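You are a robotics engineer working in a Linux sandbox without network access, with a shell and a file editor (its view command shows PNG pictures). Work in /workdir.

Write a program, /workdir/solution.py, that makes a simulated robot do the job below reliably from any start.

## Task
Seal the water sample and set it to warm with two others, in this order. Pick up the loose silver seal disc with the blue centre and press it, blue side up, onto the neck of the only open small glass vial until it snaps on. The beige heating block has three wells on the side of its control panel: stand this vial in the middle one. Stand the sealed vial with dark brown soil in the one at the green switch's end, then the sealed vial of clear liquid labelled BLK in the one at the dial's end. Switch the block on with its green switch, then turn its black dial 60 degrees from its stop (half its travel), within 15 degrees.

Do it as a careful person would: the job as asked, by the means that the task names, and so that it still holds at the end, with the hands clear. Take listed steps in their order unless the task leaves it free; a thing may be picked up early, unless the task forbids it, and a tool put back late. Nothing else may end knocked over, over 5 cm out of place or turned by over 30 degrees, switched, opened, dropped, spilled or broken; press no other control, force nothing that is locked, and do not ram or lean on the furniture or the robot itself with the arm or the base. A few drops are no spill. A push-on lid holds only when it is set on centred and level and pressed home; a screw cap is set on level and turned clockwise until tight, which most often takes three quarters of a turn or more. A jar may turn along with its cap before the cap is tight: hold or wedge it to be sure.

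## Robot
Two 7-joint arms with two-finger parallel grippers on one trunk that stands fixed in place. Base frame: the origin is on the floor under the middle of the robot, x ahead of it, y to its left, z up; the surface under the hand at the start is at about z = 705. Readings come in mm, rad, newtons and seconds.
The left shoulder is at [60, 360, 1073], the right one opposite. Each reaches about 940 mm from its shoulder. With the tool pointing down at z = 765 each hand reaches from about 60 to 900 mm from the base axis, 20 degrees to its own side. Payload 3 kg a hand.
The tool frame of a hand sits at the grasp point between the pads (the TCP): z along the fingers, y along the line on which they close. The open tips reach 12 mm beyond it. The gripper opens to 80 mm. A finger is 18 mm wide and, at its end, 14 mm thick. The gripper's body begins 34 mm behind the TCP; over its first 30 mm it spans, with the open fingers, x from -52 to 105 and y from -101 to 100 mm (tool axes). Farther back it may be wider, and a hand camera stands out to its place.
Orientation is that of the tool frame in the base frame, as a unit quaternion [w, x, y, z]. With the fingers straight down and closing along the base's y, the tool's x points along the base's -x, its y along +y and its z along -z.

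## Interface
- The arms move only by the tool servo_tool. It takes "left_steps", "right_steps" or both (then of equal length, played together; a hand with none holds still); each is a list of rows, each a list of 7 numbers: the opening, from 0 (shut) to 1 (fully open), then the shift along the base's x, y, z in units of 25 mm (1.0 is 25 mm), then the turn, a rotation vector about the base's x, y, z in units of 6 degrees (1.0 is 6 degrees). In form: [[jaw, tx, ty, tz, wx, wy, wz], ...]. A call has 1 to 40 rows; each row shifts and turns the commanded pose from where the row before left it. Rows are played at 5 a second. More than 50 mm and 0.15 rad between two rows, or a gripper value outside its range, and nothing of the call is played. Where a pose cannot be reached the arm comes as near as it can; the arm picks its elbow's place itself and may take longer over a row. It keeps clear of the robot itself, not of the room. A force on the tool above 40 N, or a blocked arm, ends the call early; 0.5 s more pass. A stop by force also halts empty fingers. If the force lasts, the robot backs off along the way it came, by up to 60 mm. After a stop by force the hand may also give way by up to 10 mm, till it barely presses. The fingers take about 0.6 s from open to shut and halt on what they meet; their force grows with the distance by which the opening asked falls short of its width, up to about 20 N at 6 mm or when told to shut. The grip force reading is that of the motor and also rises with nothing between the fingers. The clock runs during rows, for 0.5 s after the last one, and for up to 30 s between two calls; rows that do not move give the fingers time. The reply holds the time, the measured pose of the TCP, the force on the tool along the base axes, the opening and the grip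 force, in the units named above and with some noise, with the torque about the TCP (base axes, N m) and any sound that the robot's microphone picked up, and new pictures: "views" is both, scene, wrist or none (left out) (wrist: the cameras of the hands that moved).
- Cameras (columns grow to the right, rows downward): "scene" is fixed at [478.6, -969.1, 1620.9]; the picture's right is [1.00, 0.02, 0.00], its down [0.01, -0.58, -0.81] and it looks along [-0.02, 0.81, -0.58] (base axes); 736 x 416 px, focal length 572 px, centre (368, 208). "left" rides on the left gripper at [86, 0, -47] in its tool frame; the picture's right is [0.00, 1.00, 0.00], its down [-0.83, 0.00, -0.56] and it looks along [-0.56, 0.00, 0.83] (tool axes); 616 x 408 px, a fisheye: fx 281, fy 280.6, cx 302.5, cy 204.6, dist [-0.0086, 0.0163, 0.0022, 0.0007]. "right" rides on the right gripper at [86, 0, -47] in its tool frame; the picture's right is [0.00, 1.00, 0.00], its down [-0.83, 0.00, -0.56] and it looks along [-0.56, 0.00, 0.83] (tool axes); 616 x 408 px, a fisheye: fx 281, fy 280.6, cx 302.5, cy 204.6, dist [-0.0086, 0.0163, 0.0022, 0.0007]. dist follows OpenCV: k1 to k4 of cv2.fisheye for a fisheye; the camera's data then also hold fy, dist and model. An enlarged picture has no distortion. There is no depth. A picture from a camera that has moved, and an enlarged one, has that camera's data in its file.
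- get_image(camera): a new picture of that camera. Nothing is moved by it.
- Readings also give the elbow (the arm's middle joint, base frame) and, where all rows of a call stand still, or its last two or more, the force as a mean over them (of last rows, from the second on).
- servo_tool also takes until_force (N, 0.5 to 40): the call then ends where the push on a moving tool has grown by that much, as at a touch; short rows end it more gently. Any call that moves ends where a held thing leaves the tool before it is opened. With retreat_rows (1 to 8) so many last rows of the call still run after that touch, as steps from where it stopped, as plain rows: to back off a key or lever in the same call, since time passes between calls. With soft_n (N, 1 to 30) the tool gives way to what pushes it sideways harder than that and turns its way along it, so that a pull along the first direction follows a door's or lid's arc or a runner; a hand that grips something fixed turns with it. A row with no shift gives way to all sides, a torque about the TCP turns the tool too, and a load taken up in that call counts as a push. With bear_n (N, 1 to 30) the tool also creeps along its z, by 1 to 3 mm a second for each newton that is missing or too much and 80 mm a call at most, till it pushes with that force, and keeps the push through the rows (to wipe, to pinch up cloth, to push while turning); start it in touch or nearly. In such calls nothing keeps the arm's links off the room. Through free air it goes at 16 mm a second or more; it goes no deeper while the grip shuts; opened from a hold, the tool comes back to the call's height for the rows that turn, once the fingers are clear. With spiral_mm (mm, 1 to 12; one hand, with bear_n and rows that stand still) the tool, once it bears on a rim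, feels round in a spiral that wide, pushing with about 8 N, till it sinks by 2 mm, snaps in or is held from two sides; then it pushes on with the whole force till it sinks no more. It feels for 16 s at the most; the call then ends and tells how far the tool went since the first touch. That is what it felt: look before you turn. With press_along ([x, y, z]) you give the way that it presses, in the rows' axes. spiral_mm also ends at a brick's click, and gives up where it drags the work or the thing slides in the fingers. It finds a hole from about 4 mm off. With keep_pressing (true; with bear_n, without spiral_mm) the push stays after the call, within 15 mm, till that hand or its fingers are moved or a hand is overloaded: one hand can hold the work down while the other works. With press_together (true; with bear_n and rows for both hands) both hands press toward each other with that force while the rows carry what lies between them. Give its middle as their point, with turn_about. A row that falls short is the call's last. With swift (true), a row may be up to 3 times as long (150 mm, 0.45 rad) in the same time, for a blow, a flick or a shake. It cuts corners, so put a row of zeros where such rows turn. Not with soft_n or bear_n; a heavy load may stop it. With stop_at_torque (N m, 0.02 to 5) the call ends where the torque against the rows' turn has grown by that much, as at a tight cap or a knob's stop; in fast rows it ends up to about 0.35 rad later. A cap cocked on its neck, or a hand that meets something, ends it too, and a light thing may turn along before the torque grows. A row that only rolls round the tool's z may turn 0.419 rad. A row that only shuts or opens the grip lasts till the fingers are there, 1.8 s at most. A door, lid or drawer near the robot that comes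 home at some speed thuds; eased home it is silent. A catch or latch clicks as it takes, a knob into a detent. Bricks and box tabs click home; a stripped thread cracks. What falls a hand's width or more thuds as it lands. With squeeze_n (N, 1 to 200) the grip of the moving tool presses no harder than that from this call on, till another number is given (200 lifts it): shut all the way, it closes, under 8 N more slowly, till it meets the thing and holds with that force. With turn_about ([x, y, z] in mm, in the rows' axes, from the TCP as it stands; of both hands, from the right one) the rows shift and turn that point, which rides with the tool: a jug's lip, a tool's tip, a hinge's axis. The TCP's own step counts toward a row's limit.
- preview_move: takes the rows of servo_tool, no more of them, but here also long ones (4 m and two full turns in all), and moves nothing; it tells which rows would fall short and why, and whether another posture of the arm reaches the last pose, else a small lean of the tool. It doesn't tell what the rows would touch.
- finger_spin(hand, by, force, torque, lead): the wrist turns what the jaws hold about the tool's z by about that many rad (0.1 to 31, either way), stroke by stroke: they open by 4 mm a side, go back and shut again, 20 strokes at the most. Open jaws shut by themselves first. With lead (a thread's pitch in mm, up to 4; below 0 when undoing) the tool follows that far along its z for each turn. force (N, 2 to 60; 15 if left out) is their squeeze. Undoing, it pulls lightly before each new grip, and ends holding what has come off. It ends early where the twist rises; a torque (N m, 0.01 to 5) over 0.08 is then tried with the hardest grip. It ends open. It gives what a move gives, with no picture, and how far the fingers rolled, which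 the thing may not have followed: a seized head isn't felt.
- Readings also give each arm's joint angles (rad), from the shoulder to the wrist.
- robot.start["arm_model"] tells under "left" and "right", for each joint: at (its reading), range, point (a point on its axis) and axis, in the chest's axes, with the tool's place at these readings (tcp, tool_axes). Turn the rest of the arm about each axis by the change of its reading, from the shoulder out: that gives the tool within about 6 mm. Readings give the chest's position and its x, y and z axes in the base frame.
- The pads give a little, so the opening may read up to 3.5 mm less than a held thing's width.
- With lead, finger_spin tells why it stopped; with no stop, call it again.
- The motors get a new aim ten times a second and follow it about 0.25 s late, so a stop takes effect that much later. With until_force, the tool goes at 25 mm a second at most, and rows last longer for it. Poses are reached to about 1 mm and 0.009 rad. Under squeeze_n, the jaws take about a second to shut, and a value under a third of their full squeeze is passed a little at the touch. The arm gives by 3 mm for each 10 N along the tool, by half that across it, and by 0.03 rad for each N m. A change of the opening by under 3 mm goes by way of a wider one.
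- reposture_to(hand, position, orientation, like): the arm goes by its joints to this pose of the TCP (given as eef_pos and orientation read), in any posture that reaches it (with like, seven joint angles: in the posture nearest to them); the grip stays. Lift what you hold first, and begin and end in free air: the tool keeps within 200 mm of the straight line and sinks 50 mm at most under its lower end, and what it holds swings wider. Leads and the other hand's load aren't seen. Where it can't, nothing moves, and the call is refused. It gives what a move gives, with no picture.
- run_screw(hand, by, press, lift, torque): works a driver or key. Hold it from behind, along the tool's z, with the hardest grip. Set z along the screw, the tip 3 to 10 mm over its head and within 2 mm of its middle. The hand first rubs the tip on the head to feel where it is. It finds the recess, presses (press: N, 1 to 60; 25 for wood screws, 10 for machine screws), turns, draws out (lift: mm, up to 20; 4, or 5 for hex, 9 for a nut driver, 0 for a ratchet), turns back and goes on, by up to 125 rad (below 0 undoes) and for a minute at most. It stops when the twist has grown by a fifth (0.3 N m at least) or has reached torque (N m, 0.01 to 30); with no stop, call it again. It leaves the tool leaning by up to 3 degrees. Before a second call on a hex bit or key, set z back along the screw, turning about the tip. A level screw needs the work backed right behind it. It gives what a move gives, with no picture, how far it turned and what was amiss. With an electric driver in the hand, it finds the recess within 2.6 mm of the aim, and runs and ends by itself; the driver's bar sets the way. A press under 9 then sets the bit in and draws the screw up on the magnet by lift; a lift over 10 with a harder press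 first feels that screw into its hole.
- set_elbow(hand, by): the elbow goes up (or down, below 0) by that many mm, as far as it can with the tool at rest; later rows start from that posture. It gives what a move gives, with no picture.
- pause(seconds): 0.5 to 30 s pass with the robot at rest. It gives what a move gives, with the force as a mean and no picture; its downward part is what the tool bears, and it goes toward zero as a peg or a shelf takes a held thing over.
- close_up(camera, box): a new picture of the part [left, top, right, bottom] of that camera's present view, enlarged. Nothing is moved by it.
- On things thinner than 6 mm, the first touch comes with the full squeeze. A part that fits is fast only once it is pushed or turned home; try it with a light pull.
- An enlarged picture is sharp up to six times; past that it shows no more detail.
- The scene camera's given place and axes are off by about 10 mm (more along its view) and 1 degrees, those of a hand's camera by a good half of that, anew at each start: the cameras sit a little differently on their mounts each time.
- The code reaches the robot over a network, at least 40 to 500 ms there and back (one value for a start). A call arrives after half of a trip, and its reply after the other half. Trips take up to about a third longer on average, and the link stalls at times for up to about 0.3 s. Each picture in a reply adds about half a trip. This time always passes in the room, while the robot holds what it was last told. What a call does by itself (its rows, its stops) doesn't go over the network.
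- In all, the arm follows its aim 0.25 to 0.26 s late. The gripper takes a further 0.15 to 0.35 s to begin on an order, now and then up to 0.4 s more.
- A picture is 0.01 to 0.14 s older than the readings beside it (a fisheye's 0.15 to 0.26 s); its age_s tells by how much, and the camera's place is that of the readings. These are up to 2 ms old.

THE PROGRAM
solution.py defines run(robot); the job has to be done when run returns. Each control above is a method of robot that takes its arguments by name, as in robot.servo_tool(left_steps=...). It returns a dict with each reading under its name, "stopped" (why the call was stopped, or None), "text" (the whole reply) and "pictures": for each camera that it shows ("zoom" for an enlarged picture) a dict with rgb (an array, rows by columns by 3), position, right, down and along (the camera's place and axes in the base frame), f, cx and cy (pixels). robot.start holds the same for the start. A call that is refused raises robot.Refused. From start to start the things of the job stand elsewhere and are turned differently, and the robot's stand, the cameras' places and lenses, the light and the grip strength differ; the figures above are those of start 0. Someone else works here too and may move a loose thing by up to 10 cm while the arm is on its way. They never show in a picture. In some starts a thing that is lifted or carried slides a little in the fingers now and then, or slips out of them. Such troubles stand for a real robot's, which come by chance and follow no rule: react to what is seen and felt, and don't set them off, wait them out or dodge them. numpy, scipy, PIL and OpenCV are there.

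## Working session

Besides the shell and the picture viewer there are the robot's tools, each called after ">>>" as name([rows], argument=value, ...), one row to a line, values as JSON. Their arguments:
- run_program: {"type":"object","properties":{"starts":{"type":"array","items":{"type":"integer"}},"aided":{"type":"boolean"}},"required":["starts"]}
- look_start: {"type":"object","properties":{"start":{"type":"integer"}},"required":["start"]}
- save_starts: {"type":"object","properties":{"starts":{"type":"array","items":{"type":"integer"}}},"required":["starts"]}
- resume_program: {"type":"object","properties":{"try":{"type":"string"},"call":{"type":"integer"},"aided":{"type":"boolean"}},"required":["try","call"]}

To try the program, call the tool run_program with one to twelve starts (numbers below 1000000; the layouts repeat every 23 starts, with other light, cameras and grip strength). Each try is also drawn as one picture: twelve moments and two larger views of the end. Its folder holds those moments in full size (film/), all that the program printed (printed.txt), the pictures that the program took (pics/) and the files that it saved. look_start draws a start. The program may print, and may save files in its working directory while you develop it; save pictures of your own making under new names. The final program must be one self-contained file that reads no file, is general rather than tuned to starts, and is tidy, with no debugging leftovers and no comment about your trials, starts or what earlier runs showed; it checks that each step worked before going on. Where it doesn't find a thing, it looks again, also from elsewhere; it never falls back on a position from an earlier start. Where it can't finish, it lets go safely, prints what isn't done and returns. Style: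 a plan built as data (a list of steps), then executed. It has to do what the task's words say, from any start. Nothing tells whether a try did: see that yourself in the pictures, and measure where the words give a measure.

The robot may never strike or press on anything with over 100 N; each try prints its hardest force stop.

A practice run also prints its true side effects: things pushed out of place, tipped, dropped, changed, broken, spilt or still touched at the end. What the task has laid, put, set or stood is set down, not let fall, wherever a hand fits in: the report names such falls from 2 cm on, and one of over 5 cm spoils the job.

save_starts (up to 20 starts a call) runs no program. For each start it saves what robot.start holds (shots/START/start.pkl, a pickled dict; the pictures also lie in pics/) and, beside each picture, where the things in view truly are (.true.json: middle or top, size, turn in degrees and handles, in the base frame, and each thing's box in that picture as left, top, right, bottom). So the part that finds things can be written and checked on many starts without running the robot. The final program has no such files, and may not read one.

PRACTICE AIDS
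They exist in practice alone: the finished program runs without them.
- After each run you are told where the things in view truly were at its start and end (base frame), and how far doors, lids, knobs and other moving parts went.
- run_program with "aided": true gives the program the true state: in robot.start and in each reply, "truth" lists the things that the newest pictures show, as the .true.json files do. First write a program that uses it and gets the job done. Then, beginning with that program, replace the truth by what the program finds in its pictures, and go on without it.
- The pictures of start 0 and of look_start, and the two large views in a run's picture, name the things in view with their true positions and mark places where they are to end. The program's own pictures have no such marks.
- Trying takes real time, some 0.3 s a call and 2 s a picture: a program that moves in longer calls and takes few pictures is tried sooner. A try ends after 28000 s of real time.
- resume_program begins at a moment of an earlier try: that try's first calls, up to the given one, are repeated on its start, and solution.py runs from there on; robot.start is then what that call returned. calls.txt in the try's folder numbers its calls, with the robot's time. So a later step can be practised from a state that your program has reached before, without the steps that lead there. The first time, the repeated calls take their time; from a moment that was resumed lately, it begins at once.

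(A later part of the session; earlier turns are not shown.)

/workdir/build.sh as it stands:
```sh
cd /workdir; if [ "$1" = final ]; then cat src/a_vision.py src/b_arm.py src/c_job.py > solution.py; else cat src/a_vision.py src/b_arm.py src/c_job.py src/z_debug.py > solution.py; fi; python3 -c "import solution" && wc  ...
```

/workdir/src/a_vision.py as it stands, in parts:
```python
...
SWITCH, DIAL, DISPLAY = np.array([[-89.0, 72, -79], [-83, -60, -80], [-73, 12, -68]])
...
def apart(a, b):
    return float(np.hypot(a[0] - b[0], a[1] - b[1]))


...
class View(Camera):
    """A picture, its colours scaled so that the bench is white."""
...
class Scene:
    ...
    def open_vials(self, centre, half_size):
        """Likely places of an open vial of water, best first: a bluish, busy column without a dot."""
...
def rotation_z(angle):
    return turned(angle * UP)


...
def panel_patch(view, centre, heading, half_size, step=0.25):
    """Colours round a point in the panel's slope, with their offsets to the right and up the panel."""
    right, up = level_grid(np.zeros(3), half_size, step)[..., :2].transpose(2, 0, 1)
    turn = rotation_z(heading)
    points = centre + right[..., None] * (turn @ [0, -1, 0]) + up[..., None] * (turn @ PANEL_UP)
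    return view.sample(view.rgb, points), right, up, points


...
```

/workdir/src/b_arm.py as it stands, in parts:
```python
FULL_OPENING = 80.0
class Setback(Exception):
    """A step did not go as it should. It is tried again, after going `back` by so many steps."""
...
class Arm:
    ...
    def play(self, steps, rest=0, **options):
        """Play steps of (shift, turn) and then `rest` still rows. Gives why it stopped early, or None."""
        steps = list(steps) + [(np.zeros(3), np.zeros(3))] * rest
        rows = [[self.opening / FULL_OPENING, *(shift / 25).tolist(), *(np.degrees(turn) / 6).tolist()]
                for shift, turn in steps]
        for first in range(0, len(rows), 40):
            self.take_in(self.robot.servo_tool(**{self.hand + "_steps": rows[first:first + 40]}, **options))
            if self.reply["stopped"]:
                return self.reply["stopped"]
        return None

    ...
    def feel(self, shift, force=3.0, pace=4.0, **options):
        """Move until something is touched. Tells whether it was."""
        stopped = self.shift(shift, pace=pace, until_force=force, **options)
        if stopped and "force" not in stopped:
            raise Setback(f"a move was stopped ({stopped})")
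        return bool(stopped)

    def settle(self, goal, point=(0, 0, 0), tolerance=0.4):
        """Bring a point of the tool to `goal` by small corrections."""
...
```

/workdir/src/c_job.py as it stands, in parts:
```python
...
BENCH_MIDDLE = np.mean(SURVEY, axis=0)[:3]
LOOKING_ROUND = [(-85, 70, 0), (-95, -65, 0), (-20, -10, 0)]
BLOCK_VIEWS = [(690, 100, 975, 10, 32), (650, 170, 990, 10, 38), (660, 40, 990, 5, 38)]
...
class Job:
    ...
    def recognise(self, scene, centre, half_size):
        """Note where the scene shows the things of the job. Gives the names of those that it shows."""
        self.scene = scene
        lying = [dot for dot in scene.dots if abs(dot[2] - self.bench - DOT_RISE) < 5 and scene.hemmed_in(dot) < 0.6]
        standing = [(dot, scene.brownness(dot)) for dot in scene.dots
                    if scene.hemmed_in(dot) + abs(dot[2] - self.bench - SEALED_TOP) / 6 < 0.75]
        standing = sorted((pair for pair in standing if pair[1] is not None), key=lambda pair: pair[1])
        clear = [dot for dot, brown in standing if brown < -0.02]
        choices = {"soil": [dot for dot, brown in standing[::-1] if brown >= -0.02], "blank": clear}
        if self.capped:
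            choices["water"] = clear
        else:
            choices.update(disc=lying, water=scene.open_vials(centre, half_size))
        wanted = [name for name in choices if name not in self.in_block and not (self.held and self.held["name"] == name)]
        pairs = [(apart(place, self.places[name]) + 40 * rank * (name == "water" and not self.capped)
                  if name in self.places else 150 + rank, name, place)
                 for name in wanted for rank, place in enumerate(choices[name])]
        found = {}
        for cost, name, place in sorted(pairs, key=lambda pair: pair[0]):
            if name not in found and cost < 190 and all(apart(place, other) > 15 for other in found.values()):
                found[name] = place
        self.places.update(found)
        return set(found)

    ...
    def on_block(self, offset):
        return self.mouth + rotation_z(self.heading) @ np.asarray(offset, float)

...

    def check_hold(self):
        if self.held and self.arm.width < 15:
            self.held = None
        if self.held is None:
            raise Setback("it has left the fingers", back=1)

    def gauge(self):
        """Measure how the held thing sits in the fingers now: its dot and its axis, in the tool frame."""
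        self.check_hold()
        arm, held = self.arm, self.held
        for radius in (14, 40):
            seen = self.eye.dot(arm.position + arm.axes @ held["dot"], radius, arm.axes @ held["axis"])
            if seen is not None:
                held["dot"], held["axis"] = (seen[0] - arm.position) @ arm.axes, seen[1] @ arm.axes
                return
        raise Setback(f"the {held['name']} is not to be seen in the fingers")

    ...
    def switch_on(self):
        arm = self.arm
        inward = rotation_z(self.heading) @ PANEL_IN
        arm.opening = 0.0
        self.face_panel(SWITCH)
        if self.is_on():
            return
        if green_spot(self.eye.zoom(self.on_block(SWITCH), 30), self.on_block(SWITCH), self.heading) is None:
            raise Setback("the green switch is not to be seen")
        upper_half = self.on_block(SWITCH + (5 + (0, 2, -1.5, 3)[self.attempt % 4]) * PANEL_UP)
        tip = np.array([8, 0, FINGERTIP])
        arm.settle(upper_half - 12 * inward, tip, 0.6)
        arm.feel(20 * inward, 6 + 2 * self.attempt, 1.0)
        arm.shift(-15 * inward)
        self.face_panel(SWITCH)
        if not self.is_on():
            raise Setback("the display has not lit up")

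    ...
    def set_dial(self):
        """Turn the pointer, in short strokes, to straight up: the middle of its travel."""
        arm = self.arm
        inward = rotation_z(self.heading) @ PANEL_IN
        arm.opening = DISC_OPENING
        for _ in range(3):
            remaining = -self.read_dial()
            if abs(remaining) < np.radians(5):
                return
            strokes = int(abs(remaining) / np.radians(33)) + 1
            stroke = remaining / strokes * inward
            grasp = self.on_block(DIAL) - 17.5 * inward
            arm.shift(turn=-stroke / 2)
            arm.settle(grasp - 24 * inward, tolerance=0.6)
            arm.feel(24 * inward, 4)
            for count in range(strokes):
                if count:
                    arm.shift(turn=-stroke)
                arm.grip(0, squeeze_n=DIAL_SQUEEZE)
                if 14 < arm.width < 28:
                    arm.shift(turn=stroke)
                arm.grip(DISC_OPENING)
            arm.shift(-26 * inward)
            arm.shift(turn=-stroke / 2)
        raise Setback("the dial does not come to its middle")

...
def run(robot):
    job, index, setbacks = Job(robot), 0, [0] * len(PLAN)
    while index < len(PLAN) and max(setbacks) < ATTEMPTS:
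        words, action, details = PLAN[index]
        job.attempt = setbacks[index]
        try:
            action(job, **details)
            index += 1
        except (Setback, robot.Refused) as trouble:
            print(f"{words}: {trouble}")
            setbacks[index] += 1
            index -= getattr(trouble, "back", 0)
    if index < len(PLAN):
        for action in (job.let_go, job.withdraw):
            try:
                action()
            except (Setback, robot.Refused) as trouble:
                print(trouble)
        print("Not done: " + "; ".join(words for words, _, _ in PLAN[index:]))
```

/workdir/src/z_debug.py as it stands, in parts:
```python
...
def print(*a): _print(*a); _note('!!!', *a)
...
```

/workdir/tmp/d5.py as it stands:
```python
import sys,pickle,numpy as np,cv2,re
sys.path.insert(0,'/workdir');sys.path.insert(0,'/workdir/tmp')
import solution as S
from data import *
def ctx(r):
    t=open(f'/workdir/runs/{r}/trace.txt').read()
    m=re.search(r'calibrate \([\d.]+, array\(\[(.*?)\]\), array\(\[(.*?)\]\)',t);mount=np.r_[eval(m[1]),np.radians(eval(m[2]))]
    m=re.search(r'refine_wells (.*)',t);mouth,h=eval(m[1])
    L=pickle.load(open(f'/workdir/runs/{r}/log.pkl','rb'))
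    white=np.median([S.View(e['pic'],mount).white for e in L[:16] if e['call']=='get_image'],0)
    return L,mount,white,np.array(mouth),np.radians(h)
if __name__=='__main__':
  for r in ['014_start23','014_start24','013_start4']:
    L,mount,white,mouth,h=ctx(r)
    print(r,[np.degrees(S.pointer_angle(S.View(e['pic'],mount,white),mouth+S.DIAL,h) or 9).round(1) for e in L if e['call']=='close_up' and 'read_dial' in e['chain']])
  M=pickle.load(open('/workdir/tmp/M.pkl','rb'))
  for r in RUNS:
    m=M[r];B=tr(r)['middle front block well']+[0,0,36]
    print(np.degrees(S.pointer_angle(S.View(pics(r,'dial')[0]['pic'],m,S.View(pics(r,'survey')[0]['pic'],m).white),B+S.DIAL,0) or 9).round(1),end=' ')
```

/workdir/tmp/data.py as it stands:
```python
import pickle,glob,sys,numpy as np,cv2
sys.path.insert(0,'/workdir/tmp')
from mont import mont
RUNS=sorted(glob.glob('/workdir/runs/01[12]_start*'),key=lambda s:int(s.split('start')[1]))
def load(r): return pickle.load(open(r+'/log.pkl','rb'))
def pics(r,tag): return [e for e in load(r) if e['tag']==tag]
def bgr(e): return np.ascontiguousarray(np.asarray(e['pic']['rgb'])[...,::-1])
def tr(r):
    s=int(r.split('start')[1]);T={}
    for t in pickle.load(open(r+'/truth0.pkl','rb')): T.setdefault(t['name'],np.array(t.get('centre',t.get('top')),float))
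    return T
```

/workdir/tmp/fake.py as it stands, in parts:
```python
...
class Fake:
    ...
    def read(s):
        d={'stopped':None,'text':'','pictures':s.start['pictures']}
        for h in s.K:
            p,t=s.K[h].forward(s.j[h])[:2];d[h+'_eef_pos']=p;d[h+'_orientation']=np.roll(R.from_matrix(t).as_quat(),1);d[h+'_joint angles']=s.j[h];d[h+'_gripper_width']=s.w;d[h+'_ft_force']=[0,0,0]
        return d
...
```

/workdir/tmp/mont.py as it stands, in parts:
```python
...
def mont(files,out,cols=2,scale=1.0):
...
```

>>> run_program(starts=[26,28,31,33])

```text
start 26: the program ran to its end; ended at 334 s after 215 calls; force stops 0; side effects: none; picture: runs/026_start26/film.png
truly, at the start (base frame, mm): uncrimped water vial middle [380.0, -20.0, 742.0], turned -90.0 degrees; middle front block well top [781.0, 160.0, 791.0], turned -90.0 degrees; uncrimped soil vial middle [380.0, 150.0, 742.0], turned -90.0 degrees; left front block well top [781.0, 202.0, 791.0], turned -90.0 degrees; blank headspace vial middle [425.0, 277.0, 743.0], turned -160.0 degrees; right front block well top [781.0, 118.0, 791.0], turned -90.0 degrees; heating block switch middle [694.0, 232.0, 747.0], turned to -7.0 degrees (shut -7.0, open 7.0); block temperature dial middle [692.0, 100.0, 752.0], turned to 0.0 degrees (shut 0.0, open 120.0); yellow tube cap middle [534.0, 324.0, 803.0], turned -84.0 degrees; orange-capped sample tube middle [534.0, 292.0, 759.0], turned -100.0 degrees; green-capped sample tube middle [534.0, 356.0, 759.0], turned -71.0 degrees; yellow-capped sample tube middle [534.0, 324.0, 757.0], turned -84.0 degrees; empty tube middle [566.0, 324.0, 759.0], turned -76.0 degrees; empty tube middle [566.0, 292.0, 759.0], turned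 -96.0 degrees; blue-capped sample tube middle [534.0, 388.0, 759.0], turned -108.0 degrees; empty tube middle [566.0, 388.0, 759.0], turned -100.0 degrees
truly, at the end (base frame, mm): uncrimped water vial middle [780.0, 161.0, 828.0], turned -104.0 degrees; middle front block well top [781.0, 160.0, 791.0], turned -90.0 degrees; uncrimped soil vial middle [780.0, 201.0, 828.0], turned -117.0 degrees; left front block well top [781.0, 202.0, 791.0], turned -90.0 degrees; blank headspace vial middle [780.0, 117.0, 829.0], turned 176.0 degrees; right front block well top [781.0, 118.0, 791.0], turned -90.0 degrees; heating block switch middle [695.0, 232.0, 747.0], turned to 7.0 degrees (shut -7.0, open 7.0); block temperature dial middle [692.0, 100.0, 752.0], turned to 60.3 degrees (shut 0.0, open 120.0); crimped oil vial middle [532.0, 60.0, 747.0], turned -104.0 degrees; headspace vial middle [568.0, 132.0, 747.0], turned -105.0 degrees; headspace vial middle [568.0, 96.0, 747.0], turned -68.0 degrees; yellow tube cap middle [534.0, 324.0, 803.0], turned -84.0 degrees; headspace vial middle [568.0, 24.0, 747.0], turned -94.0 degrees; orange-capped sample tube middle [534.0, 292.0, 759.0], turned -100.0 degrees; headspace rack middle [550.0, 60.0, 722.0], turned -90.0 degrees; empty tube middle [566.0, 292.0, 759.0], turned -96.0 degrees
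truly, parts that move: heating block switch turns from -7 (shut) to 7 (open) degrees: -7 at the start, -7 to 7 on the way, 7 at the end; block temperature dial turns from 0 (shut) to 120 (open) degrees: 0 at the start, 0 to 61.4 on the way, 60.3 at the end; crimper jaw slides from 0 (shut) to 27 (open) mm: -0 at the start, -0 to -0 on the way, -0 at the end; crimper lever turns from 0 (shut) to 60 (open) degrees: -0 at the start, -0 to -0 on the way, -0 at the end

start 28: the program ran to its end; ended at 346 s after 231 calls; force stops 0; side effects: none; picture: runs/026_start28/film.png
truly, at the start (base frame, mm): uncrimped water vial middle [480.0, -120.0, 742.0], turned -90.0 degrees; middle front block well top [881.0, 60.0, 791.0], turned -90.0 degrees; uncrimped soil vial middle [480.0, 50.0, 742.0], turned -90.0 degrees; left front block well top [881.0, 102.0, 791.0], turned -90.0 degrees; blank headspace vial middle [496.0, 277.0, 743.0], turned 31.0 degrees; right front block well top [881.0, 18.0, 791.0], turned -90.0 degrees; heating block switch middle [794.0, 132.0, 747.0], turned to -7.0 degrees (shut -7.0, open 7.0); block temperature dial middle [792.0, 0.0, 752.0], turned to 0.0 degrees (shut 0.0, open 120.0); crimper lever middle [911.0, -228.0, 1029.0], turned to -0.0 degrees (shut 0.0, open 60.0); crimper jaw middle [860.0, -200.0, 838.0], slid to -0.0 (shut 0.0, open 27.0); headspace vial middle [668.0, -112.0, 747.0], turned -107.0 degrees; yellow tube cap middle [634.0, 224.0, 803.0], turned -84.0 degrees; headspace vial middle [668.0, -76.0, 747.0], turned -94.0 degrees; solvent beaker middle [630.0, -280.0, 741.0], turned -90.0 degrees; crimped oil vial middle [632.0, -40.0, 747.0], turned -104.0 degrees; red-capped sample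 tube middle [634.0, 320.0, 759.0], turned -108.0 degrees
truly, at the end (base frame, mm): uncrimped water vial middle [880.0, 60.0, 828.0], turned -104.0 degrees; middle front block well top [881.0, 60.0, 791.0], turned -90.0 degrees; uncrimped soil vial middle [881.0, 104.0, 828.0], turned -110.0 degrees; left front block well top [881.0, 102.0, 791.0], turned -90.0 degrees; blank headspace vial middle [881.0, 18.0, 829.0], turned -6.0 degrees; right front block well top [881.0, 18.0, 791.0], turned -90.0 degrees; heating block switch middle [795.0, 132.0, 747.0], turned to 7.0 degrees (shut -7.0, open 7.0); block temperature dial middle [792.0, 0.0, 752.0], turned to 60.3 degrees (shut 0.0, open 120.0); yellow tube cap middle [634.0, 224.0, 803.0], turned -84.0 degrees; orange-capped sample tube middle [634.0, 192.0, 759.0], turned -100.0 degrees; yellow-capped sample tube middle [634.0, 224.0, 757.0], turned -84.0 degrees; empty tube middle [666.0, 192.0, 759.0], turned -96.0 degrees; green-capped sample tube middle [634.0, 256.0, 759.0], turned -71.0 degrees; empty tube middle [666.0, 224.0, 759.0], turned -76.0 degrees; blue-capped sample tube middle [634.0, 288.0, 759.0], turned -108.0 degrees; headspace vial middle [668.0, 32.0, 747.0], turned -105.0 degrees
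truly, parts that move: heating block switch turns from -7 (shut) to 7 (open) degrees: -7 at the start, -7 to 7 on the way, 7 at the end; block temperature dial turns from 0 (shut) to 120 (open) degrees: 0 at the start, 0 to 60.3 on the way, 60.3 at the end; crimper lever turns from 0 (shut) to 60 (open) degrees: -0 at the start, -0 to -0 on the way, -0 at the end; crimper jaw slides from 0 (shut) to 27 (open) mm: -0 at the start, -0 to -0 on the way, -0 at the end
set the disc on the open vial: a move fell short (stopped in row 10 (left hand): the held thing left the tool; the commanded pose is now the measured one)
set the disc on the open vial: it has left the fingers

start 31: the program ran to its end; ended at 424 s after 275 calls; force stops 0; side effects: none; picture: runs/026_start31/film.png
truly, at the start (base frame, mm): uncrimped water vial middle [430.0, -70.0, 742.0], turned -90.0 degrees; middle front block well top [831.0, 110.0, 791.0], turned -90.0 degrees; uncrimped soil vial middle [430.0, 100.0, 742.0], turned -90.0 degrees; left front block well top [831.0, 152.0, 791.0], turned -90.0 degrees; blank headspace vial middle [336.0, 184.0, 743.0], turned 110.0 degrees; right front block well top [831.0, 68.0, 791.0], turned -90.0 degrees; heating block switch middle [744.0, 182.0, 747.0], turned to -7.0 degrees (shut -7.0, open 7.0); block temperature dial middle [742.0, 50.0, 752.0], turned to 0.0 degrees (shut 0.0, open 120.0); yellow tube cap middle [584.0, 274.0, 803.0], turned -84.0 degrees; crimper lever middle [861.0, -178.0, 1029.0], turned to -0.0 degrees (shut 0.0, open 60.0); crimp cap middle [430.0, 100.0, 782.0], turned -90.0 degrees; orange-capped sample tube middle [584.0, 242.0, 759.0], turned -100.0 degrees; yellow-capped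 sample tube middle [584.0, 274.0, 757.0], turned -84.0 degrees; green-capped sample tube middle [584.0, 306.0, 759.0], turned -71.0 degrees; empty tube middle [616.0, 242.0, 759.0], turned -96.0 degrees; empty tube middle [616.0, 274.0, 759.0], turned -76.0 degrees
truly, at the end (base frame, mm): uncrimped water vial middle [829.0, 112.0, 828.0], turned -105.0 degrees; middle front block well top [831.0, 110.0, 791.0], turned -90.0 degrees; uncrimped soil vial middle [832.0, 153.0, 828.0], turned -120.0 degrees; left front block well top [831.0, 152.0, 791.0], turned -90.0 degrees; blank headspace vial middle [832.0, 68.0, 829.0], turned -58.0 degrees; right front block well top [831.0, 68.0, 791.0], turned -90.0 degrees; heating block switch middle [745.0, 182.0, 747.0], turned to 7.0 degrees (shut -7.0, open 7.0); block temperature dial middle [742.0, 50.0, 752.0], turned to 48.8 degrees (shut 0.0, open 120.0); headspace vial middle [618.0, 46.0, 747.0], turned -68.0 degrees; headspace vial middle [618.0, 82.0, 747.0], turned -105.0 degrees; headspace vial middle [618.0, -26.0, 747.0], turned -94.0 degrees; headspace rack middle [600.0, 10.0, 722.0], turned -90.0 degrees; heating block middle [825.0, 110.0, 766.0], turned -90.0 degrees; crimped oil vial middle [582.0, 10.0, 747.0], turned -104.0 degrees; headspace vial middle [618.0, -62.0, 747.0], turned -107.0 degrees; crimp cap middle [829.0, 112.0, 868.0], turned -113.0 degrees
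truly, parts that move: heating block switch turns from -7 (shut) to 7 (open) degrees: -7 at the start, -7 to 7 on the way, 7 at the end; block temperature dial turns from 0 (shut) to 120 (open) degrees: 0 at the start, 0 to 48.8 on the way, 48.8 at the end; crimper lever turns from 0 (shut) to 60 (open) degrees: -0 at the start, -0 to -0 on the way, -0 at the end; crimper jaw slides from 0 (shut) to 27 (open) mm: -0 at the start, -0 to -0 on the way, -0 at the end
stand the soil vial in the well at the switch's end: a move fell short (stopped in row 8 (left hand): the held thing left the tool; the commanded pose is now the measured one)
stand the soil vial in the well at the switch's end: it has left the fingers
turn the dial by 60 degrees: row 1 steps farther than a row can; nothing moved
turn the dial by 60 degrees: row 1 steps farther than a row can; nothing moved
turn the dial by 60 degrees: row 1 steps farther than a row can; nothing moved
turn the dial by 60 degrees: row 1 steps farther than a row can; nothing moved
turn the dial by 60 degrees: row 1 steps farther than a row can; nothing moved
turn the dial by 60 degrees: row 1 steps farther than a row can; nothing moved
turn the dial by 60 degrees: row 1 steps farther than a row can; nothing moved
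row 1 steps farther than a row can; nothing moved
Not done: turn the dial by 60 degrees; take the hand clear

start 33: the program ran to its end; ended at 347 s after 211 calls; force stops 1, the hardest at 40 N; side effects: none; picture: runs/026_start33/film.png
truly, at the start (base frame, mm): uncrimped water vial middle [430.0, -120.0, 742.0], turned -90.0 degrees; middle front block well top [831.0, 60.0, 791.0], turned -90.0 degrees; uncrimped soil vial middle [430.0, 50.0, 742.0], turned -90.0 degrees; left front block well top [831.0, 102.0, 791.0], turned -90.0 degrees; blank headspace vial middle [328.0, 158.0, 743.0], turned -112.0 degrees; right front block well top [831.0, 18.0, 791.0], turned -90.0 degrees; heating block switch middle [744.0, 132.0, 747.0], turned to -7.0 degrees (shut -7.0, open 7.0); block temperature dial middle [742.0, 0.0, 752.0], turned to 0.0 degrees (shut 0.0, open 120.0); solvent beaker middle [580.0, -280.0, 741.0], turned -90.0 degrees; yellow tube cap middle [584.0, 224.0, 803.0], turned -84.0 degrees; headspace vial middle [618.0, -112.0, 747.0], turned -107.0 degrees; headspace vial middle [618.0, -76.0, 747.0], turned -94.0 degrees; crimper lever middle [861.0, -228.0, 1029.0], turned to -0.0 degrees (shut 0.0, open 60.0); crimped oil vial middle [582.0, -40.0, 747.0], turned -104.0 degrees; crimper jaw middle [810.0, -200.0, 838.0], slid to -0.0 (shut 0.0, open 27.0); crimp cap middle [370.0, -220.0, 706.0], turned -90.0 degrees
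truly, at the end (base frame, mm): uncrimped water vial middle [832.0, 58.0, 828.0], turned -101.0 degrees; middle front block well top [831.0, 60.0, 791.0], turned -90.0 degrees; uncrimped soil vial middle [831.0, 104.0, 828.0], turned -160.0 degrees; left front block well top [831.0, 102.0, 791.0], turned -90.0 degrees; blank headspace vial middle [832.0, 17.0, 829.0], turned 87.0 degrees; right front block well top [831.0, 18.0, 791.0], turned -90.0 degrees; heating block switch middle [745.0, 132.0, 747.0], turned to 7.0 degrees (shut -7.0, open 7.0); block temperature dial middle [742.0, 0.0, 752.0], turned to 60.2 degrees (shut 0.0, open 120.0); yellow tube cap middle [584.0, 224.0, 803.0], turned -84.0 degrees; orange-capped sample tube middle [584.0, 192.0, 759.0], turned -100.0 degrees; yellow-capped sample tube middle [584.0, 224.0, 757.0], turned -84.0 degrees; empty tube middle [616.0, 192.0, 759.0], turned -96.0 degrees; green-capped sample tube middle [584.0, 256.0, 759.0], turned -71.0 degrees; empty tube middle [616.0, 224.0, 759.0], turned -76.0 degrees; headspace vial middle [618.0, 32.0, 747.0], turned -105.0 degrees; blue-capped sample tube middle [584.0, 288.0, 759.0], turned -108.0 degrees
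truly, parts that move: heating block switch turns from -7 (shut) to 7 (open) degrees: -7 at the start, -7 to 7 on the way, 7 at the end; block temperature dial turns from 0 (shut) to 120 (open) degrees: 0 at the start, 0 to 61.5 on the way, 60.2 at the end; crimper lever turns from 0 (shut) to 60 (open) degrees: -0 at the start, -0 to -0 on the way, -0 at the end; crimper jaw slides from 0 (shut) to 27 (open) mm: -0 at the start, -0 to -0 on the way, -0 at the end
```

```bash
cd /workdir; t(){ grep -v "get_image\|close_up\|settle\|prepare" runs/$1/trace.txt | cut -c1-$2; }; t 026_start28 170 | grep -B9 -A22 '!!! set the disc on the open vial: a move'; echo ======; t 026_start31 170 | grep -B10 -A16 '!!! stand the soil.*a move'; echo =====; grep -v "get_image\|close_up" runs/026_start31/trace.txt | cut -c1-150 | sed -n '/read_dial/,$p' | head -50; grep "passed its" runs/026_start33/trace.txt | cut -c1-200
```

```text
28 travel<go<take_disc t58 [ 418.5 -219.9  862.5] F [-0.2 -0.2 -0.2] w 37.8 el 100 
    = dot_pose ([420.52, -220.19, 705.53], [0.0, -0.3])
30 travel<take_disc t59 [ 420.9 -220.5  802.3] F [-0.4 -0.1  0.8] w 37.8 el 83 
31 shift<feel<take_disc t63 [ 420.8 -221.   729.2] F [ 0.2 -0.6  0. ] w 37.8 el 67 
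    = dot_pose ([420.08, -220.08, 705.61], [0.2, -0.5])
34 shift<feel<take_disc t66 [ 420.1 -220.2  717.6] F [ 0.5  0.5 -0.5] w 37.8 el 64 row 6: TOUCH
    = dot_pose ([420.38, -220.12, 705.53], [0.2, -0.5])
36 grip<shut_on<take_disc t69 [ 420.1 -220.3  717.6] F [ 0.  -0.2 -0.6] w 20.5 el 64 
37 travel<rise<go t72 [ 420.6 -220.2  851.9] F [-0.6 -0.1  0. ] w 0.3 el 97 row 10: the held thing left the tool
!!! set the disc on the open vial: a move fell short (stopped in row 10 (left hand): the held thing left the tool; the commanded pose is now the measured one)
!!! set the disc on the open vial: it has left the fingers
38 travel<rise<go t73 [ 420.1 -220.   858.3] F [-0.1 -0.4  0.5] w 0.3 el 99 
39 travel<go<views_from t78 [ 311.5 -171.4  953.9] F [ 0.3 -0.5 -0.6] w 0.3 el 187 
41 travel<go<views_from t80 [ 372.2 -293.9  953.2] F [0.3 0.9 0.4] w 0.3 el 95 
43 travel<go<views_from t82 [ 407.4 -208.2  953. ] F [ 0.6  0.4 -0.3] w 0.3 el 140 
    = recognise (703.3, {'disc': [421.0, -217.0, 705.0], 'water': [475.0, -123.0, 703.0]}, [(1.5, 0.0, -0.08)])
    = best_approach 20
45 travel<go<take_disc t84 [ 420.7 -216.4  864.5] F [ 0.5  0.5 -0.2] w 38.1 el 126 
    = dot_pose ([420.37, -218.2, 705.45], [-0.2, 0.1])
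47 travel<take_disc t86 [ 421.4 -218.6  802. ] F [ 0.7 -0.6  0.4] w 38.1 el 104 
48 shift<feel<take_disc t90 [ 418.5 -219.5  726.3] F [-0.5 -0.8  0. ] w 38.1 el 89 
    = dot_pose ([420.27, -218.52, 706.45], [-0.4, 0.1])
51 shift<feel<take_disc t93 [ 419.1 -218.7  717.2] F [ 0.  -0.1 -0.4] w 38.1 el 86 row 8: TOUCH
    = dot_pose ([420.22, -218.24, 705.39], [-0.4, 0.0])
53 grip<shut_on<take_disc t97 [ 419.2 -218.9  717.3] F [ 0.2  0.3 -0.5] w 20.1 el 86 
54 travel<rise<go t100 [ 419.2 -218.9  859.7] F [-1.  -0.6  0.5] w 20.1 el 123 
55 travel<go<views_from t102 [ 367.7 -104.   953.4] F [-0.1  0.4 -0.3] w 20.1 el 225 
57 travel<go<views_from t104 [ 423.4 -228.6  953.9] F [-0.1 -1.   0.9] w 20.3 el 128 
59 travel<go<views_from t106 [ 465.7 -140.2  951.1] F [ 0.4  0.3 -0.8] w 20.3 el 170 
    = recognise (703.3, {'soil': [479.0, 49.0, 780.0], 'water': [476.0, -122.0, 703.0]}, [(77.0, 0.12, 0.12)])
61 travel<go<locate_rim t110 [500.2 -71.6 837.3] F [-0.1  0.1 -0.3] w 20.3 el 185 
    = refine_rim [480.14, -120.16, 780.07]
======
    = best_approach 10
    = best_swivel (1.48, 0.99, 2)
122 travel<go<take_vial t198 [428.7  98.5 865.9] F [ 1.4  0.  -0.2] w 44.2 el 128 
    = dot_pose ([428.76, 98.43, 781.08], [-0.7, 0.1])
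124 travel<take_vial t200 [431.   98.6 817.5] F [ 0.  -0.5  0.3] w 44.2 el 99 
    = dot_pose ([428.89, 98.4, 780.92], [-0.5, -0.2])
126 shift<feel<take_vial t203 [426.1  99.4 766.3] F [0.  0.3 0.1] w 44.2 el 74 
    = dot_pose ([428.83, 98.39, 780.97], [-0.8, -0.0])
133 grip<shut_on<take_vial t210 [429.2  98.6 766.4] F [-0.6 -0.2  1.2] w 21.4 el 78 
134 travel<rise<go t212 [428.7  97.7 864.2] F [-0.5 -1.   0.1] w 0.0 el 124 row 8: the held thing left the tool
!!! stand the soil vial in the well at the switch's end: a move fell short (stopped in row 8 (left hand): the held thing left the tool; the commanded pose is now the meas
!!! stand the soil vial in the well at the switch's end: it has left the fingers
    = best_swivel (2.64, 1.6, 9)
135 travel<go<views_from t216 [327.1  59.  955. ] F [-0.4  0.3 -0.2] w 0.0 el 175 
137 travel<go<views_from t218 [435.7 -14.8 955.2] F [-0.4  0.   0. ] w 0.0 el 103 
139 travel<go<views_from t220 [429.6  73.1 954.9] F [-0.7  0.6 -0.2] w 0.0 el 126 
    = recognise (705.8, {'blank': [335.0, 183.0, 781.0]}, [(79.0, 1.0, 0.1), (75.1, 0.12, -0.07), (78.8, 0.83, 0.07), (78.5, 1.0, 0.15), (75.0, 0.0, 9), (78.8, 1.0, 0.25)
141 travel<go<views_from t226 [468.9 191.7 990. ] F [ 0.1 -0.1  0.1] w 0.0 el 79 
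143 travel<go<views_from t230 [ 488.9 -101.4  989.9] F [ 0.1  0.3 -0.1] w 0.0 el 65 
145 travel<go<views_from t233 [ 440.4 -147.3  901.8] F [ 0.   0.2 -0.2] w 0.0 el 53 
147 travel<go<views_from t237 [420.2 -90.4 959.6] F [-0.1  0.2  0.5] w 0.0 el 52 
149 travel<go<views_from t240 [438.1 129.1 939.8] F [-0.5 -0.1  0.3] w 0.0 el 120 
151 travel<go<views_from t243 [372.3  41.2 990. ] F [ 0.  -1.3  0.9] w 0.0 el 184 
    = recognise (705.8, {'soil': [427.0, 98.0, 782.0], 'blank': [336.0, 183.0, 782.0]}, [(79.7, 0.69, 0.09), (79.9, 0.98, 0.15), (75.7, 0.0, 0.16), (79.6, 1.0, 0.14), (79
    = best_swivel (2.36, 0.95, 1)
    = best_approach 10
    = best_swivel (2.36, 0.95, 1)
=====
251 travel<face_panel<read_dial t393 [705.7  46.4 808.6] F [ 0.1 -1.   0.9] w 38.2 el 116 
    = pointer_angle -60.3
253 shift<set_dial t395 [703.5  47.6 810.8] F [-0.3  0.2  0.1] w 38.2 el 136 
254 shift<settle<set_dial t396 [714.2  48.9 773.4] F [-0.7  0.3  0.2] w 38.2 el 138 
255 shift<settle<set_dial t397 [714.1  48.9 773.6] F [-0.2 -0.2 -0.4] w 38.2 el 138 
256 shift<settle<set_dial t398 [714.6  47.7 774. ] F [-0.3 -0.6 -0.3] w 38.2 el 138 
257 shift<feel<set_dial t400 [732.   47.  758.2] F [-0.5 -0.7 -0.2] w 38.2 el 136 
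258 grip<set_dial t403 [732.2  49.5 757.5] F [-0.3  3.8  1. ] w 17.7 el 138 
259 shift<set_dial t406 [732.2  50.2 757.6] F [-7.1  5.1  2.5] w 17.6 el 106 
260 grip<set_dial t408 [732.2  50.2 757.7] F [-0.6 -0.4  0. ] w 38.3 el 110 
261 shift<set_dial t411 [734.5  47.1 758.2] F [ 0.4 -0.4  0.3] w 38.3 el 137 
262 grip<set_dial t414 [733.7  49.9 757.4] F [-1.3  4.1  0.6] w 21.5 el 134 
263 shift<set_dial t415 [733.4  49.9 759.1] F [-0.9  3.3  0.9] w 17.1 el 118 row 7: the held thing left the tool
264 grip<set_dial t418 [733.4  50.  759.1] F [-0.1 -0.7 -0.4] w 38.1 el 115 
265 shift<set_dial t419 [712.9  50.6 775.2] F [-0.1  0.3  0.1] w 38.1 el 118 
266 shift<set_dial t420 [714.   49.6 776.3] F [ 0.2 -0.4  0. ] w 38.1 el 133 
!!! turn the dial by 60 degrees: row 1 steps farther than a row can; nothing moved
!!! turn the dial by 60 degrees: row 1 steps farther than a row can; nothing moved
!!! turn the dial by 60 degrees: row 1 steps farther than a row can; nothing moved
!!! turn the dial by 60 degrees: row 1 steps farther than a row can; nothing moved
!!! turn the dial by 60 degrees: row 1 steps farther than a row can; nothing moved
!!! turn the dial by 60 degrees: row 1 steps farther than a row can; nothing moved
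!!! turn the dial by 60 degrees: row 1 steps farther than a row can; nothing moved
274 grip<let_go t423 [713.8  49.6 776.8] F [ 0.5 -0.3  0. ] w 43.9 el 135 
!!! row 1 steps farther than a row can; nothing moved
!!! Not done: turn the dial by 60 degrees; take the hand clear
187 shift<feel<switch_on t305 [731.7 130.  757.6] F [-0.6 -0.3  0.1] w 0.1 el 175 row 16: the force on the tool passed its limit at 40 N (the readings are from after the stop) heard: click
```

```bash
cd /workdir; cat > tmp/d6.py <<'E'
import sys;sys.path.insert(0,'/workdir/tmp')
from d5 import *
ims=[]
for r in ['025_start25','025_start29','026_start26','026_start28','026_start31','026_start33']:
    L,mount,white,mouth,h=ctx(r)
    m=re.findall(r'refine_wells (.*)',open(f'/workdir/runs/{r}/trace.txt').read())
    e=[e for e in L if e['call']=='close_up' and 'switch_on' in e['chain']][0];v=S.View(e['pic'],mount,white)
    c=mouth+S.rotation_z(h)@S.SWITCH
    col,right,up,pts=S.panel_patch(v,c,h,22,0.1)
    g=col[...,1]>1.35*np.maximum(col[...,0],col[...,2])+0.04
    f=[e for e in L if 'switch_on' in e['chain'] and 'feel' in e['chain']][0]['reply']
    from scipy.spatial.transform import Rotation as R
    ax=R.from_quat(np.roll(f['left_orientation'],-1)).as_matrix();tip=np.array(f['left_eef_pos'])+ax@[9,0,12]-c
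    print(r,'right',np.percentile(right[g],[.5,99.5]).round(1),'up',np.percentile(up[g],[.5,99.5]).round(1),'tip up %.1f in %.1f y %.1f'%(tip@S.PANEL_UP,tip@S.PANEL_IN,tip[1]),f['stopped'][:60])
    ims.append(np.ascontiguousarray(np.clip(col.transpose(1,0,2)[::-1,:,::-1]*200,0,255).astype(np.uint8)))
mont(ims,'/workdir/tmp/a.png',6,0.5)
E
python3 tmp/d6.py; python3 - <<'E'
import json
for t in json.load(open('/workdir/shots/0/pics/000_scene.true.json'))['things']+json.load(open('/workdir/shots/0/pics/000_left.true.json'))['things']:
    if 'switch' in t['name'] or 'temperature' in t['name']: print(t)
E
```

```text
025_start25 right [-6.9  6.3] up [-6.2 13.5] tip up 6.2 in 0.7 y -0.8 stopped in row 17 (left hand): the force on the tool passed 
025_start29 right [-6.5  6.5] up [-6.5 13.2] tip up 6.6 in -0.5 y 0.4 stopped in row 15 (left hand): the force on the tool changed
026_start26 right [-6.5  6.5] up [-6.6 13.2] tip up 6.9 in -0.9 y -0.4 stopped in row 15 (left hand): the force on the tool changed
026_start28 right [-6.6  6.4] up [-6.3 13. ] tip up 7.9 in 0.5 y -0.2 stopped in row 16 (left hand): the force on the tool changed
026_start31 right [-7.3  5.9] up [-6.  13.5] tip up 5.1 in 0.3 y -0.9 stopped in row 17 (left hand): the force on the tool changed
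026_start33 right [-6.6  6.4] up [-6.9 12.6] tip up 6.8 in 0.2 y -0.3 stopped in row 16 (left hand): the force on the tool passed 
{'name': 'heating block switch', 'centre': [744.0, 182.0, 747.0], 'handles': [[742.0, 182.0, 748.0]], 'moves': 'turns', 'axis': [0.0, 1.0, 0.0], 'pivot': [746.0, 182.0, 746.0], 'now': -7.0, 'shut_open': [-7.0, 7.0], 'box': [498, 234, 505, 242]}
{'name': 'block temperature dial', 'centre': [742.0, 50.0, 752.0], 'handles': [[739.0, 50.0, 754.0]], 'moves': 'turns', 'axis': [0.77, 0.0, -0.64], 'pivot': [748.0, 50.0, 747.0], 'now': 0.0, 'shut_open': [0.0, 120.0], 'box': [504, 265, 515, 277]}
{'name': 'heating block switch', 'centre': [744.0, 182.0, 747.0], 'handles': [[742.0, 182.0, 748.0]], 'moves': 'turns', 'axis': [0.0, 1.0, 0.0], 'pivot': [746.0, 182.0, 746.0], 'now': -7.0, 'shut_open': [-7.0, 7.0], 'box': [247, 257, 254, 265]}
{'name': 'block temperature dial', 'centre': [742.0, 50.0, 752.0], 'handles': [[739.0, 50.0, 754.0]], 'moves': 'turns', 'axis': [0.77, 0.0, -0.64], 'pivot': [748.0, 50.0, 747.0], 'now': 0.0, 'shut_open': [0.0, 120.0], 'box': [184, 255, 195, 265]}
```

View /workdir/tmp/a.png

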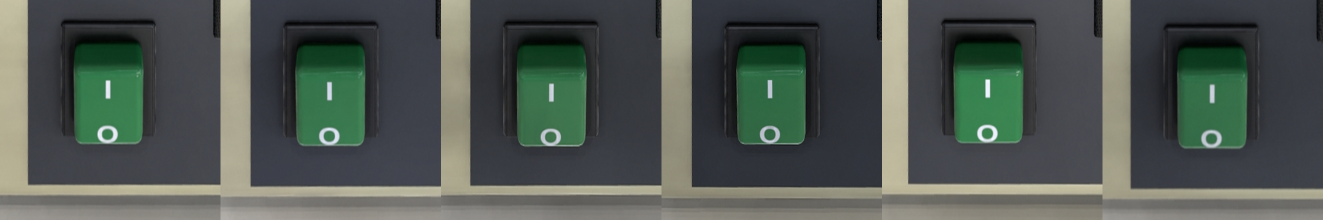

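```bash
cd /workdir; python3 - <<'E'
p='src/b_arm.py';s=open(p).read()
s=s.replace('''        steps = list(steps) + [(np.zeros(3), np.zeros(3))] * rest
        rows = [[self.opening / FULL_OPENING, *(shift / 25).tolist(), *(np.degrees(turn) / 6).tolist()]
                for shift, turn in steps]
''','''        rows = []
        for shift, turn in list(steps) + [(np.zeros(3), np.zeros(3))] * rest:
            parts = int(max(np.linalg.norm(shift) / 48, np.linalg.norm(turn) / 0.14)) + 1
            row = np.r_[self.opening / FULL_OPENING, shift / parts / 25, np.degrees(turn) / parts / 6]
            rows += [row.tolist()] * parts
''')
open(p,'w').write(s)
p='src/c_job.py';s=open(p).read()
s=s.replace("LOOKING_ROUND = [(-85, 70, 0), (-95, -65, 0), (-20, -10, 0)]","LOOKING_ROUND = [(-85, 95, 0), (-95, -95, 0), (10, 0, 0)]")
s=s.replace('''        standing = sorted((pair for pair in standing if pair[1] is not None), key=lambda pair: pair[1])
        clear = [dot for dot, brown in standing if brown < -0.02]
        choices = {"soil": [dot for dot, brown in standing[::-1] if brown >= -0.02], "blank": clear}
        if self.capped:
            choices["water"] = clear
        else:
            choices.update(disc=lying, water=scene.open_vials(centre, half_size))
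''','''        unsure = [dot for dot, brown in standing if brown is None]
        standing = sorted((pair for pair in standing if pair[1] is not None), key=lambda pair: pair[1])
        clear = [dot for dot, brown in standing if brown < -0.02]
        choices = {"soil": [dot for dot, brown in standing[::-1] if brown >= -0.02], "blank": clear, "water": clear}
        for name in set(choices) & set(self.places):
            choices[name] = choices[name] + [dot for dot in unsure if apart(dot, self.places[name]) < 12]
        if not self.capped:
            choices.update(disc=lying, water=scene.open_vials(centre, half_size))
''')
s=s.replace('''    def check_hold(self):
        if self.held and self.arm.width < 15:
            self.held = None
        if self.held is None:
            raise Setback("it has left the fingers", back=1)

''','''    def lost_hold(self):
        """Whether what was held has left the fingers. It is then to be looked for under the hand."""
        lost = self.held is not None and self.arm.width < 15
        if lost:
            self.places[self.held["name"]], self.held = self.arm.position, None
        return lost

''')
s=s.replace('''        self.check_hold()
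        arm, held = self.arm, self.held
        for radius in (14, 40):''','''        arm, held = self.arm, self.held
        for radius in (14, 40) if arm.width > 15 else ():''')
s=s.replace("        self.check_hold()\n","")
s=s.replace('''            index -= getattr(trouble, "back", 0)''','''            index -= 1 if job.lost_hold() else getattr(trouble, "back", 0)''')
s=s.replace('''        arm.feel(20 * inward, 6 + 2 * self.attempt, 1.0)
''','''        heard = len(arm.sounds)
        arm.feel(20 * inward, 2, 1.0)
        for _ in range(4):
            if "click" not in arm.sounds[heard:]:
                arm.shift(0.8 * inward)
''')
s=s.replace("grasp = self.on_block(DIAL) - 17.5 * inward","grasp = self.on_block(DIAL) - 20.5 * inward")
s=s.replace("            arm.settle(grasp - 24 * inward, tolerance=0.6)\n            arm.feel(24 * inward, 4)","            arm.settle(grasp - 21 * inward, tolerance=0.6)\n            arm.feel(21 * inward, 4)\n            arm.settle(grasp, tolerance=1.0)")
open(p,'w').write(s)
E
sh build.sh; grep -n "check_hold" src/*.py; for r in runs/02[56]*; do echo $r; grep "recognise" $r/trace.txt | sed 's/}.*//' | cut -c17-170 | tr -d ' ' | sed 's/\.0//g'; done | head -50
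```

```text
1290 solution.py
runs/025_start25
(704.9,{'blank':[418,253,781],'soil':[429,99,781],'disc':[369,-171,706],'water':[428,-70,705]
(704.9,{'soil':[429,99,781],'disc':[369,-171,705],'water':[427,-74,705]
(704.9,{'blank':[419,250,784],'soil':[429,98,782],'water':[430,-71,781]
(704.9,{'blank':[418,253,781],'soil':[429,99,781]
(704.9,{'blank':[418,253,781]
runs/025_start26
(705.8,{'water':[377,-19,706],'blank':[426,277,782],'soil':[381,150,782],'disc':[320,-120,705]
(705.8,{'water':[381,-23,706],'soil':[381,150,782],'disc':[321,-120,706]
(705.8,{'soil':[381,150,781],'water':[382,-21,782]
(705.8,{'blank':[426,277,782],'soil':[381,150,782]
runs/025_start29
(705.2,{'blank':[421,209,781],'disc':[421,-220,707],'soil':[481,50,781],'water':[479,-118,705]
(705.2,{'disc':[421,-220,705],'water':[476,-123,705]
(705.2,{'blank':[420,212,779],'soil':[481,52,779],'water':[481,-120,779]
(705.2,{'blank':[420,210,780],'soil':[481,50,780]
(705.2,{'blank':[421,209,781]
runs/026_start26
(705.3,{'disc':[320,-120,704],'soil':[381,150,781],'blank':[426,277,782],'water':[377,-19,705]
(705.3,{'disc':[321,-120,706],'soil':[381,150,781],'water':[378,-23,705]
(705.3,{'soil':[381,150,780],'water':[381,-20,781]
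(705.3,{'soil':[381,150,780]
(705.3,{'blank':[426,277,781]
runs/026_start28
(703.3,{'blank':[495,278,779],'disc':[419,-219,707],'soil':[479,50,780],'water':[476,-118,703]
(703.3,{'disc':[419,-220,706],'water':[474,-122,703]
(703.3,{'disc':[421,-217,705],'water':[475,-123,703]
(703.3,{'soil':[479,49,780],'water':[476,-122,703]
(703.3,{'soil':[479,50,779],'water':[479,-120,779]
(703.3,{'blank':[495,280,777],'soil':[479,50,780]
(703.3,{'blank':[495,277,779]
runs/026_start31
(705.8,{'soil':[430,99,782],'blank':[336,183,782],'disc':[370,-171,705],'water':[431,-70,706]
(705.8,{'disc':[370,-171,705],'water':[425,-71,706]
(705.8,{'soil':[429,99,782],'blank':[336,182,782],'water':[430,-71,781]
(705.8,{'blank':[336,183,781]
(705.8,{'soil':[430,99,781],'blank':[336,183,782]
(705.8,{'blank':[335,183,781]
(705.8,{'soil':[427,98,782],'blank':[336,183,782]
(705.8,{'blank':[336,183,781]
runs/026_start33
(704.9,{'water':[428,-121,705],'soil':[430,49,781],'disc':[370,-222,705],'blank':[328,157,781]
(704.9,{'water':[425,-125,705],'disc':[370,-221,704],'blank':[328,159,779]
(704.9,{'soil':[430,49,780],'water':[430,-121,781],'blank':[327,158,780]
(704.9,{'soil':[430,49,782],'blank':[328,156,782]
(704.9,{'blank':[328,157,780]
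```

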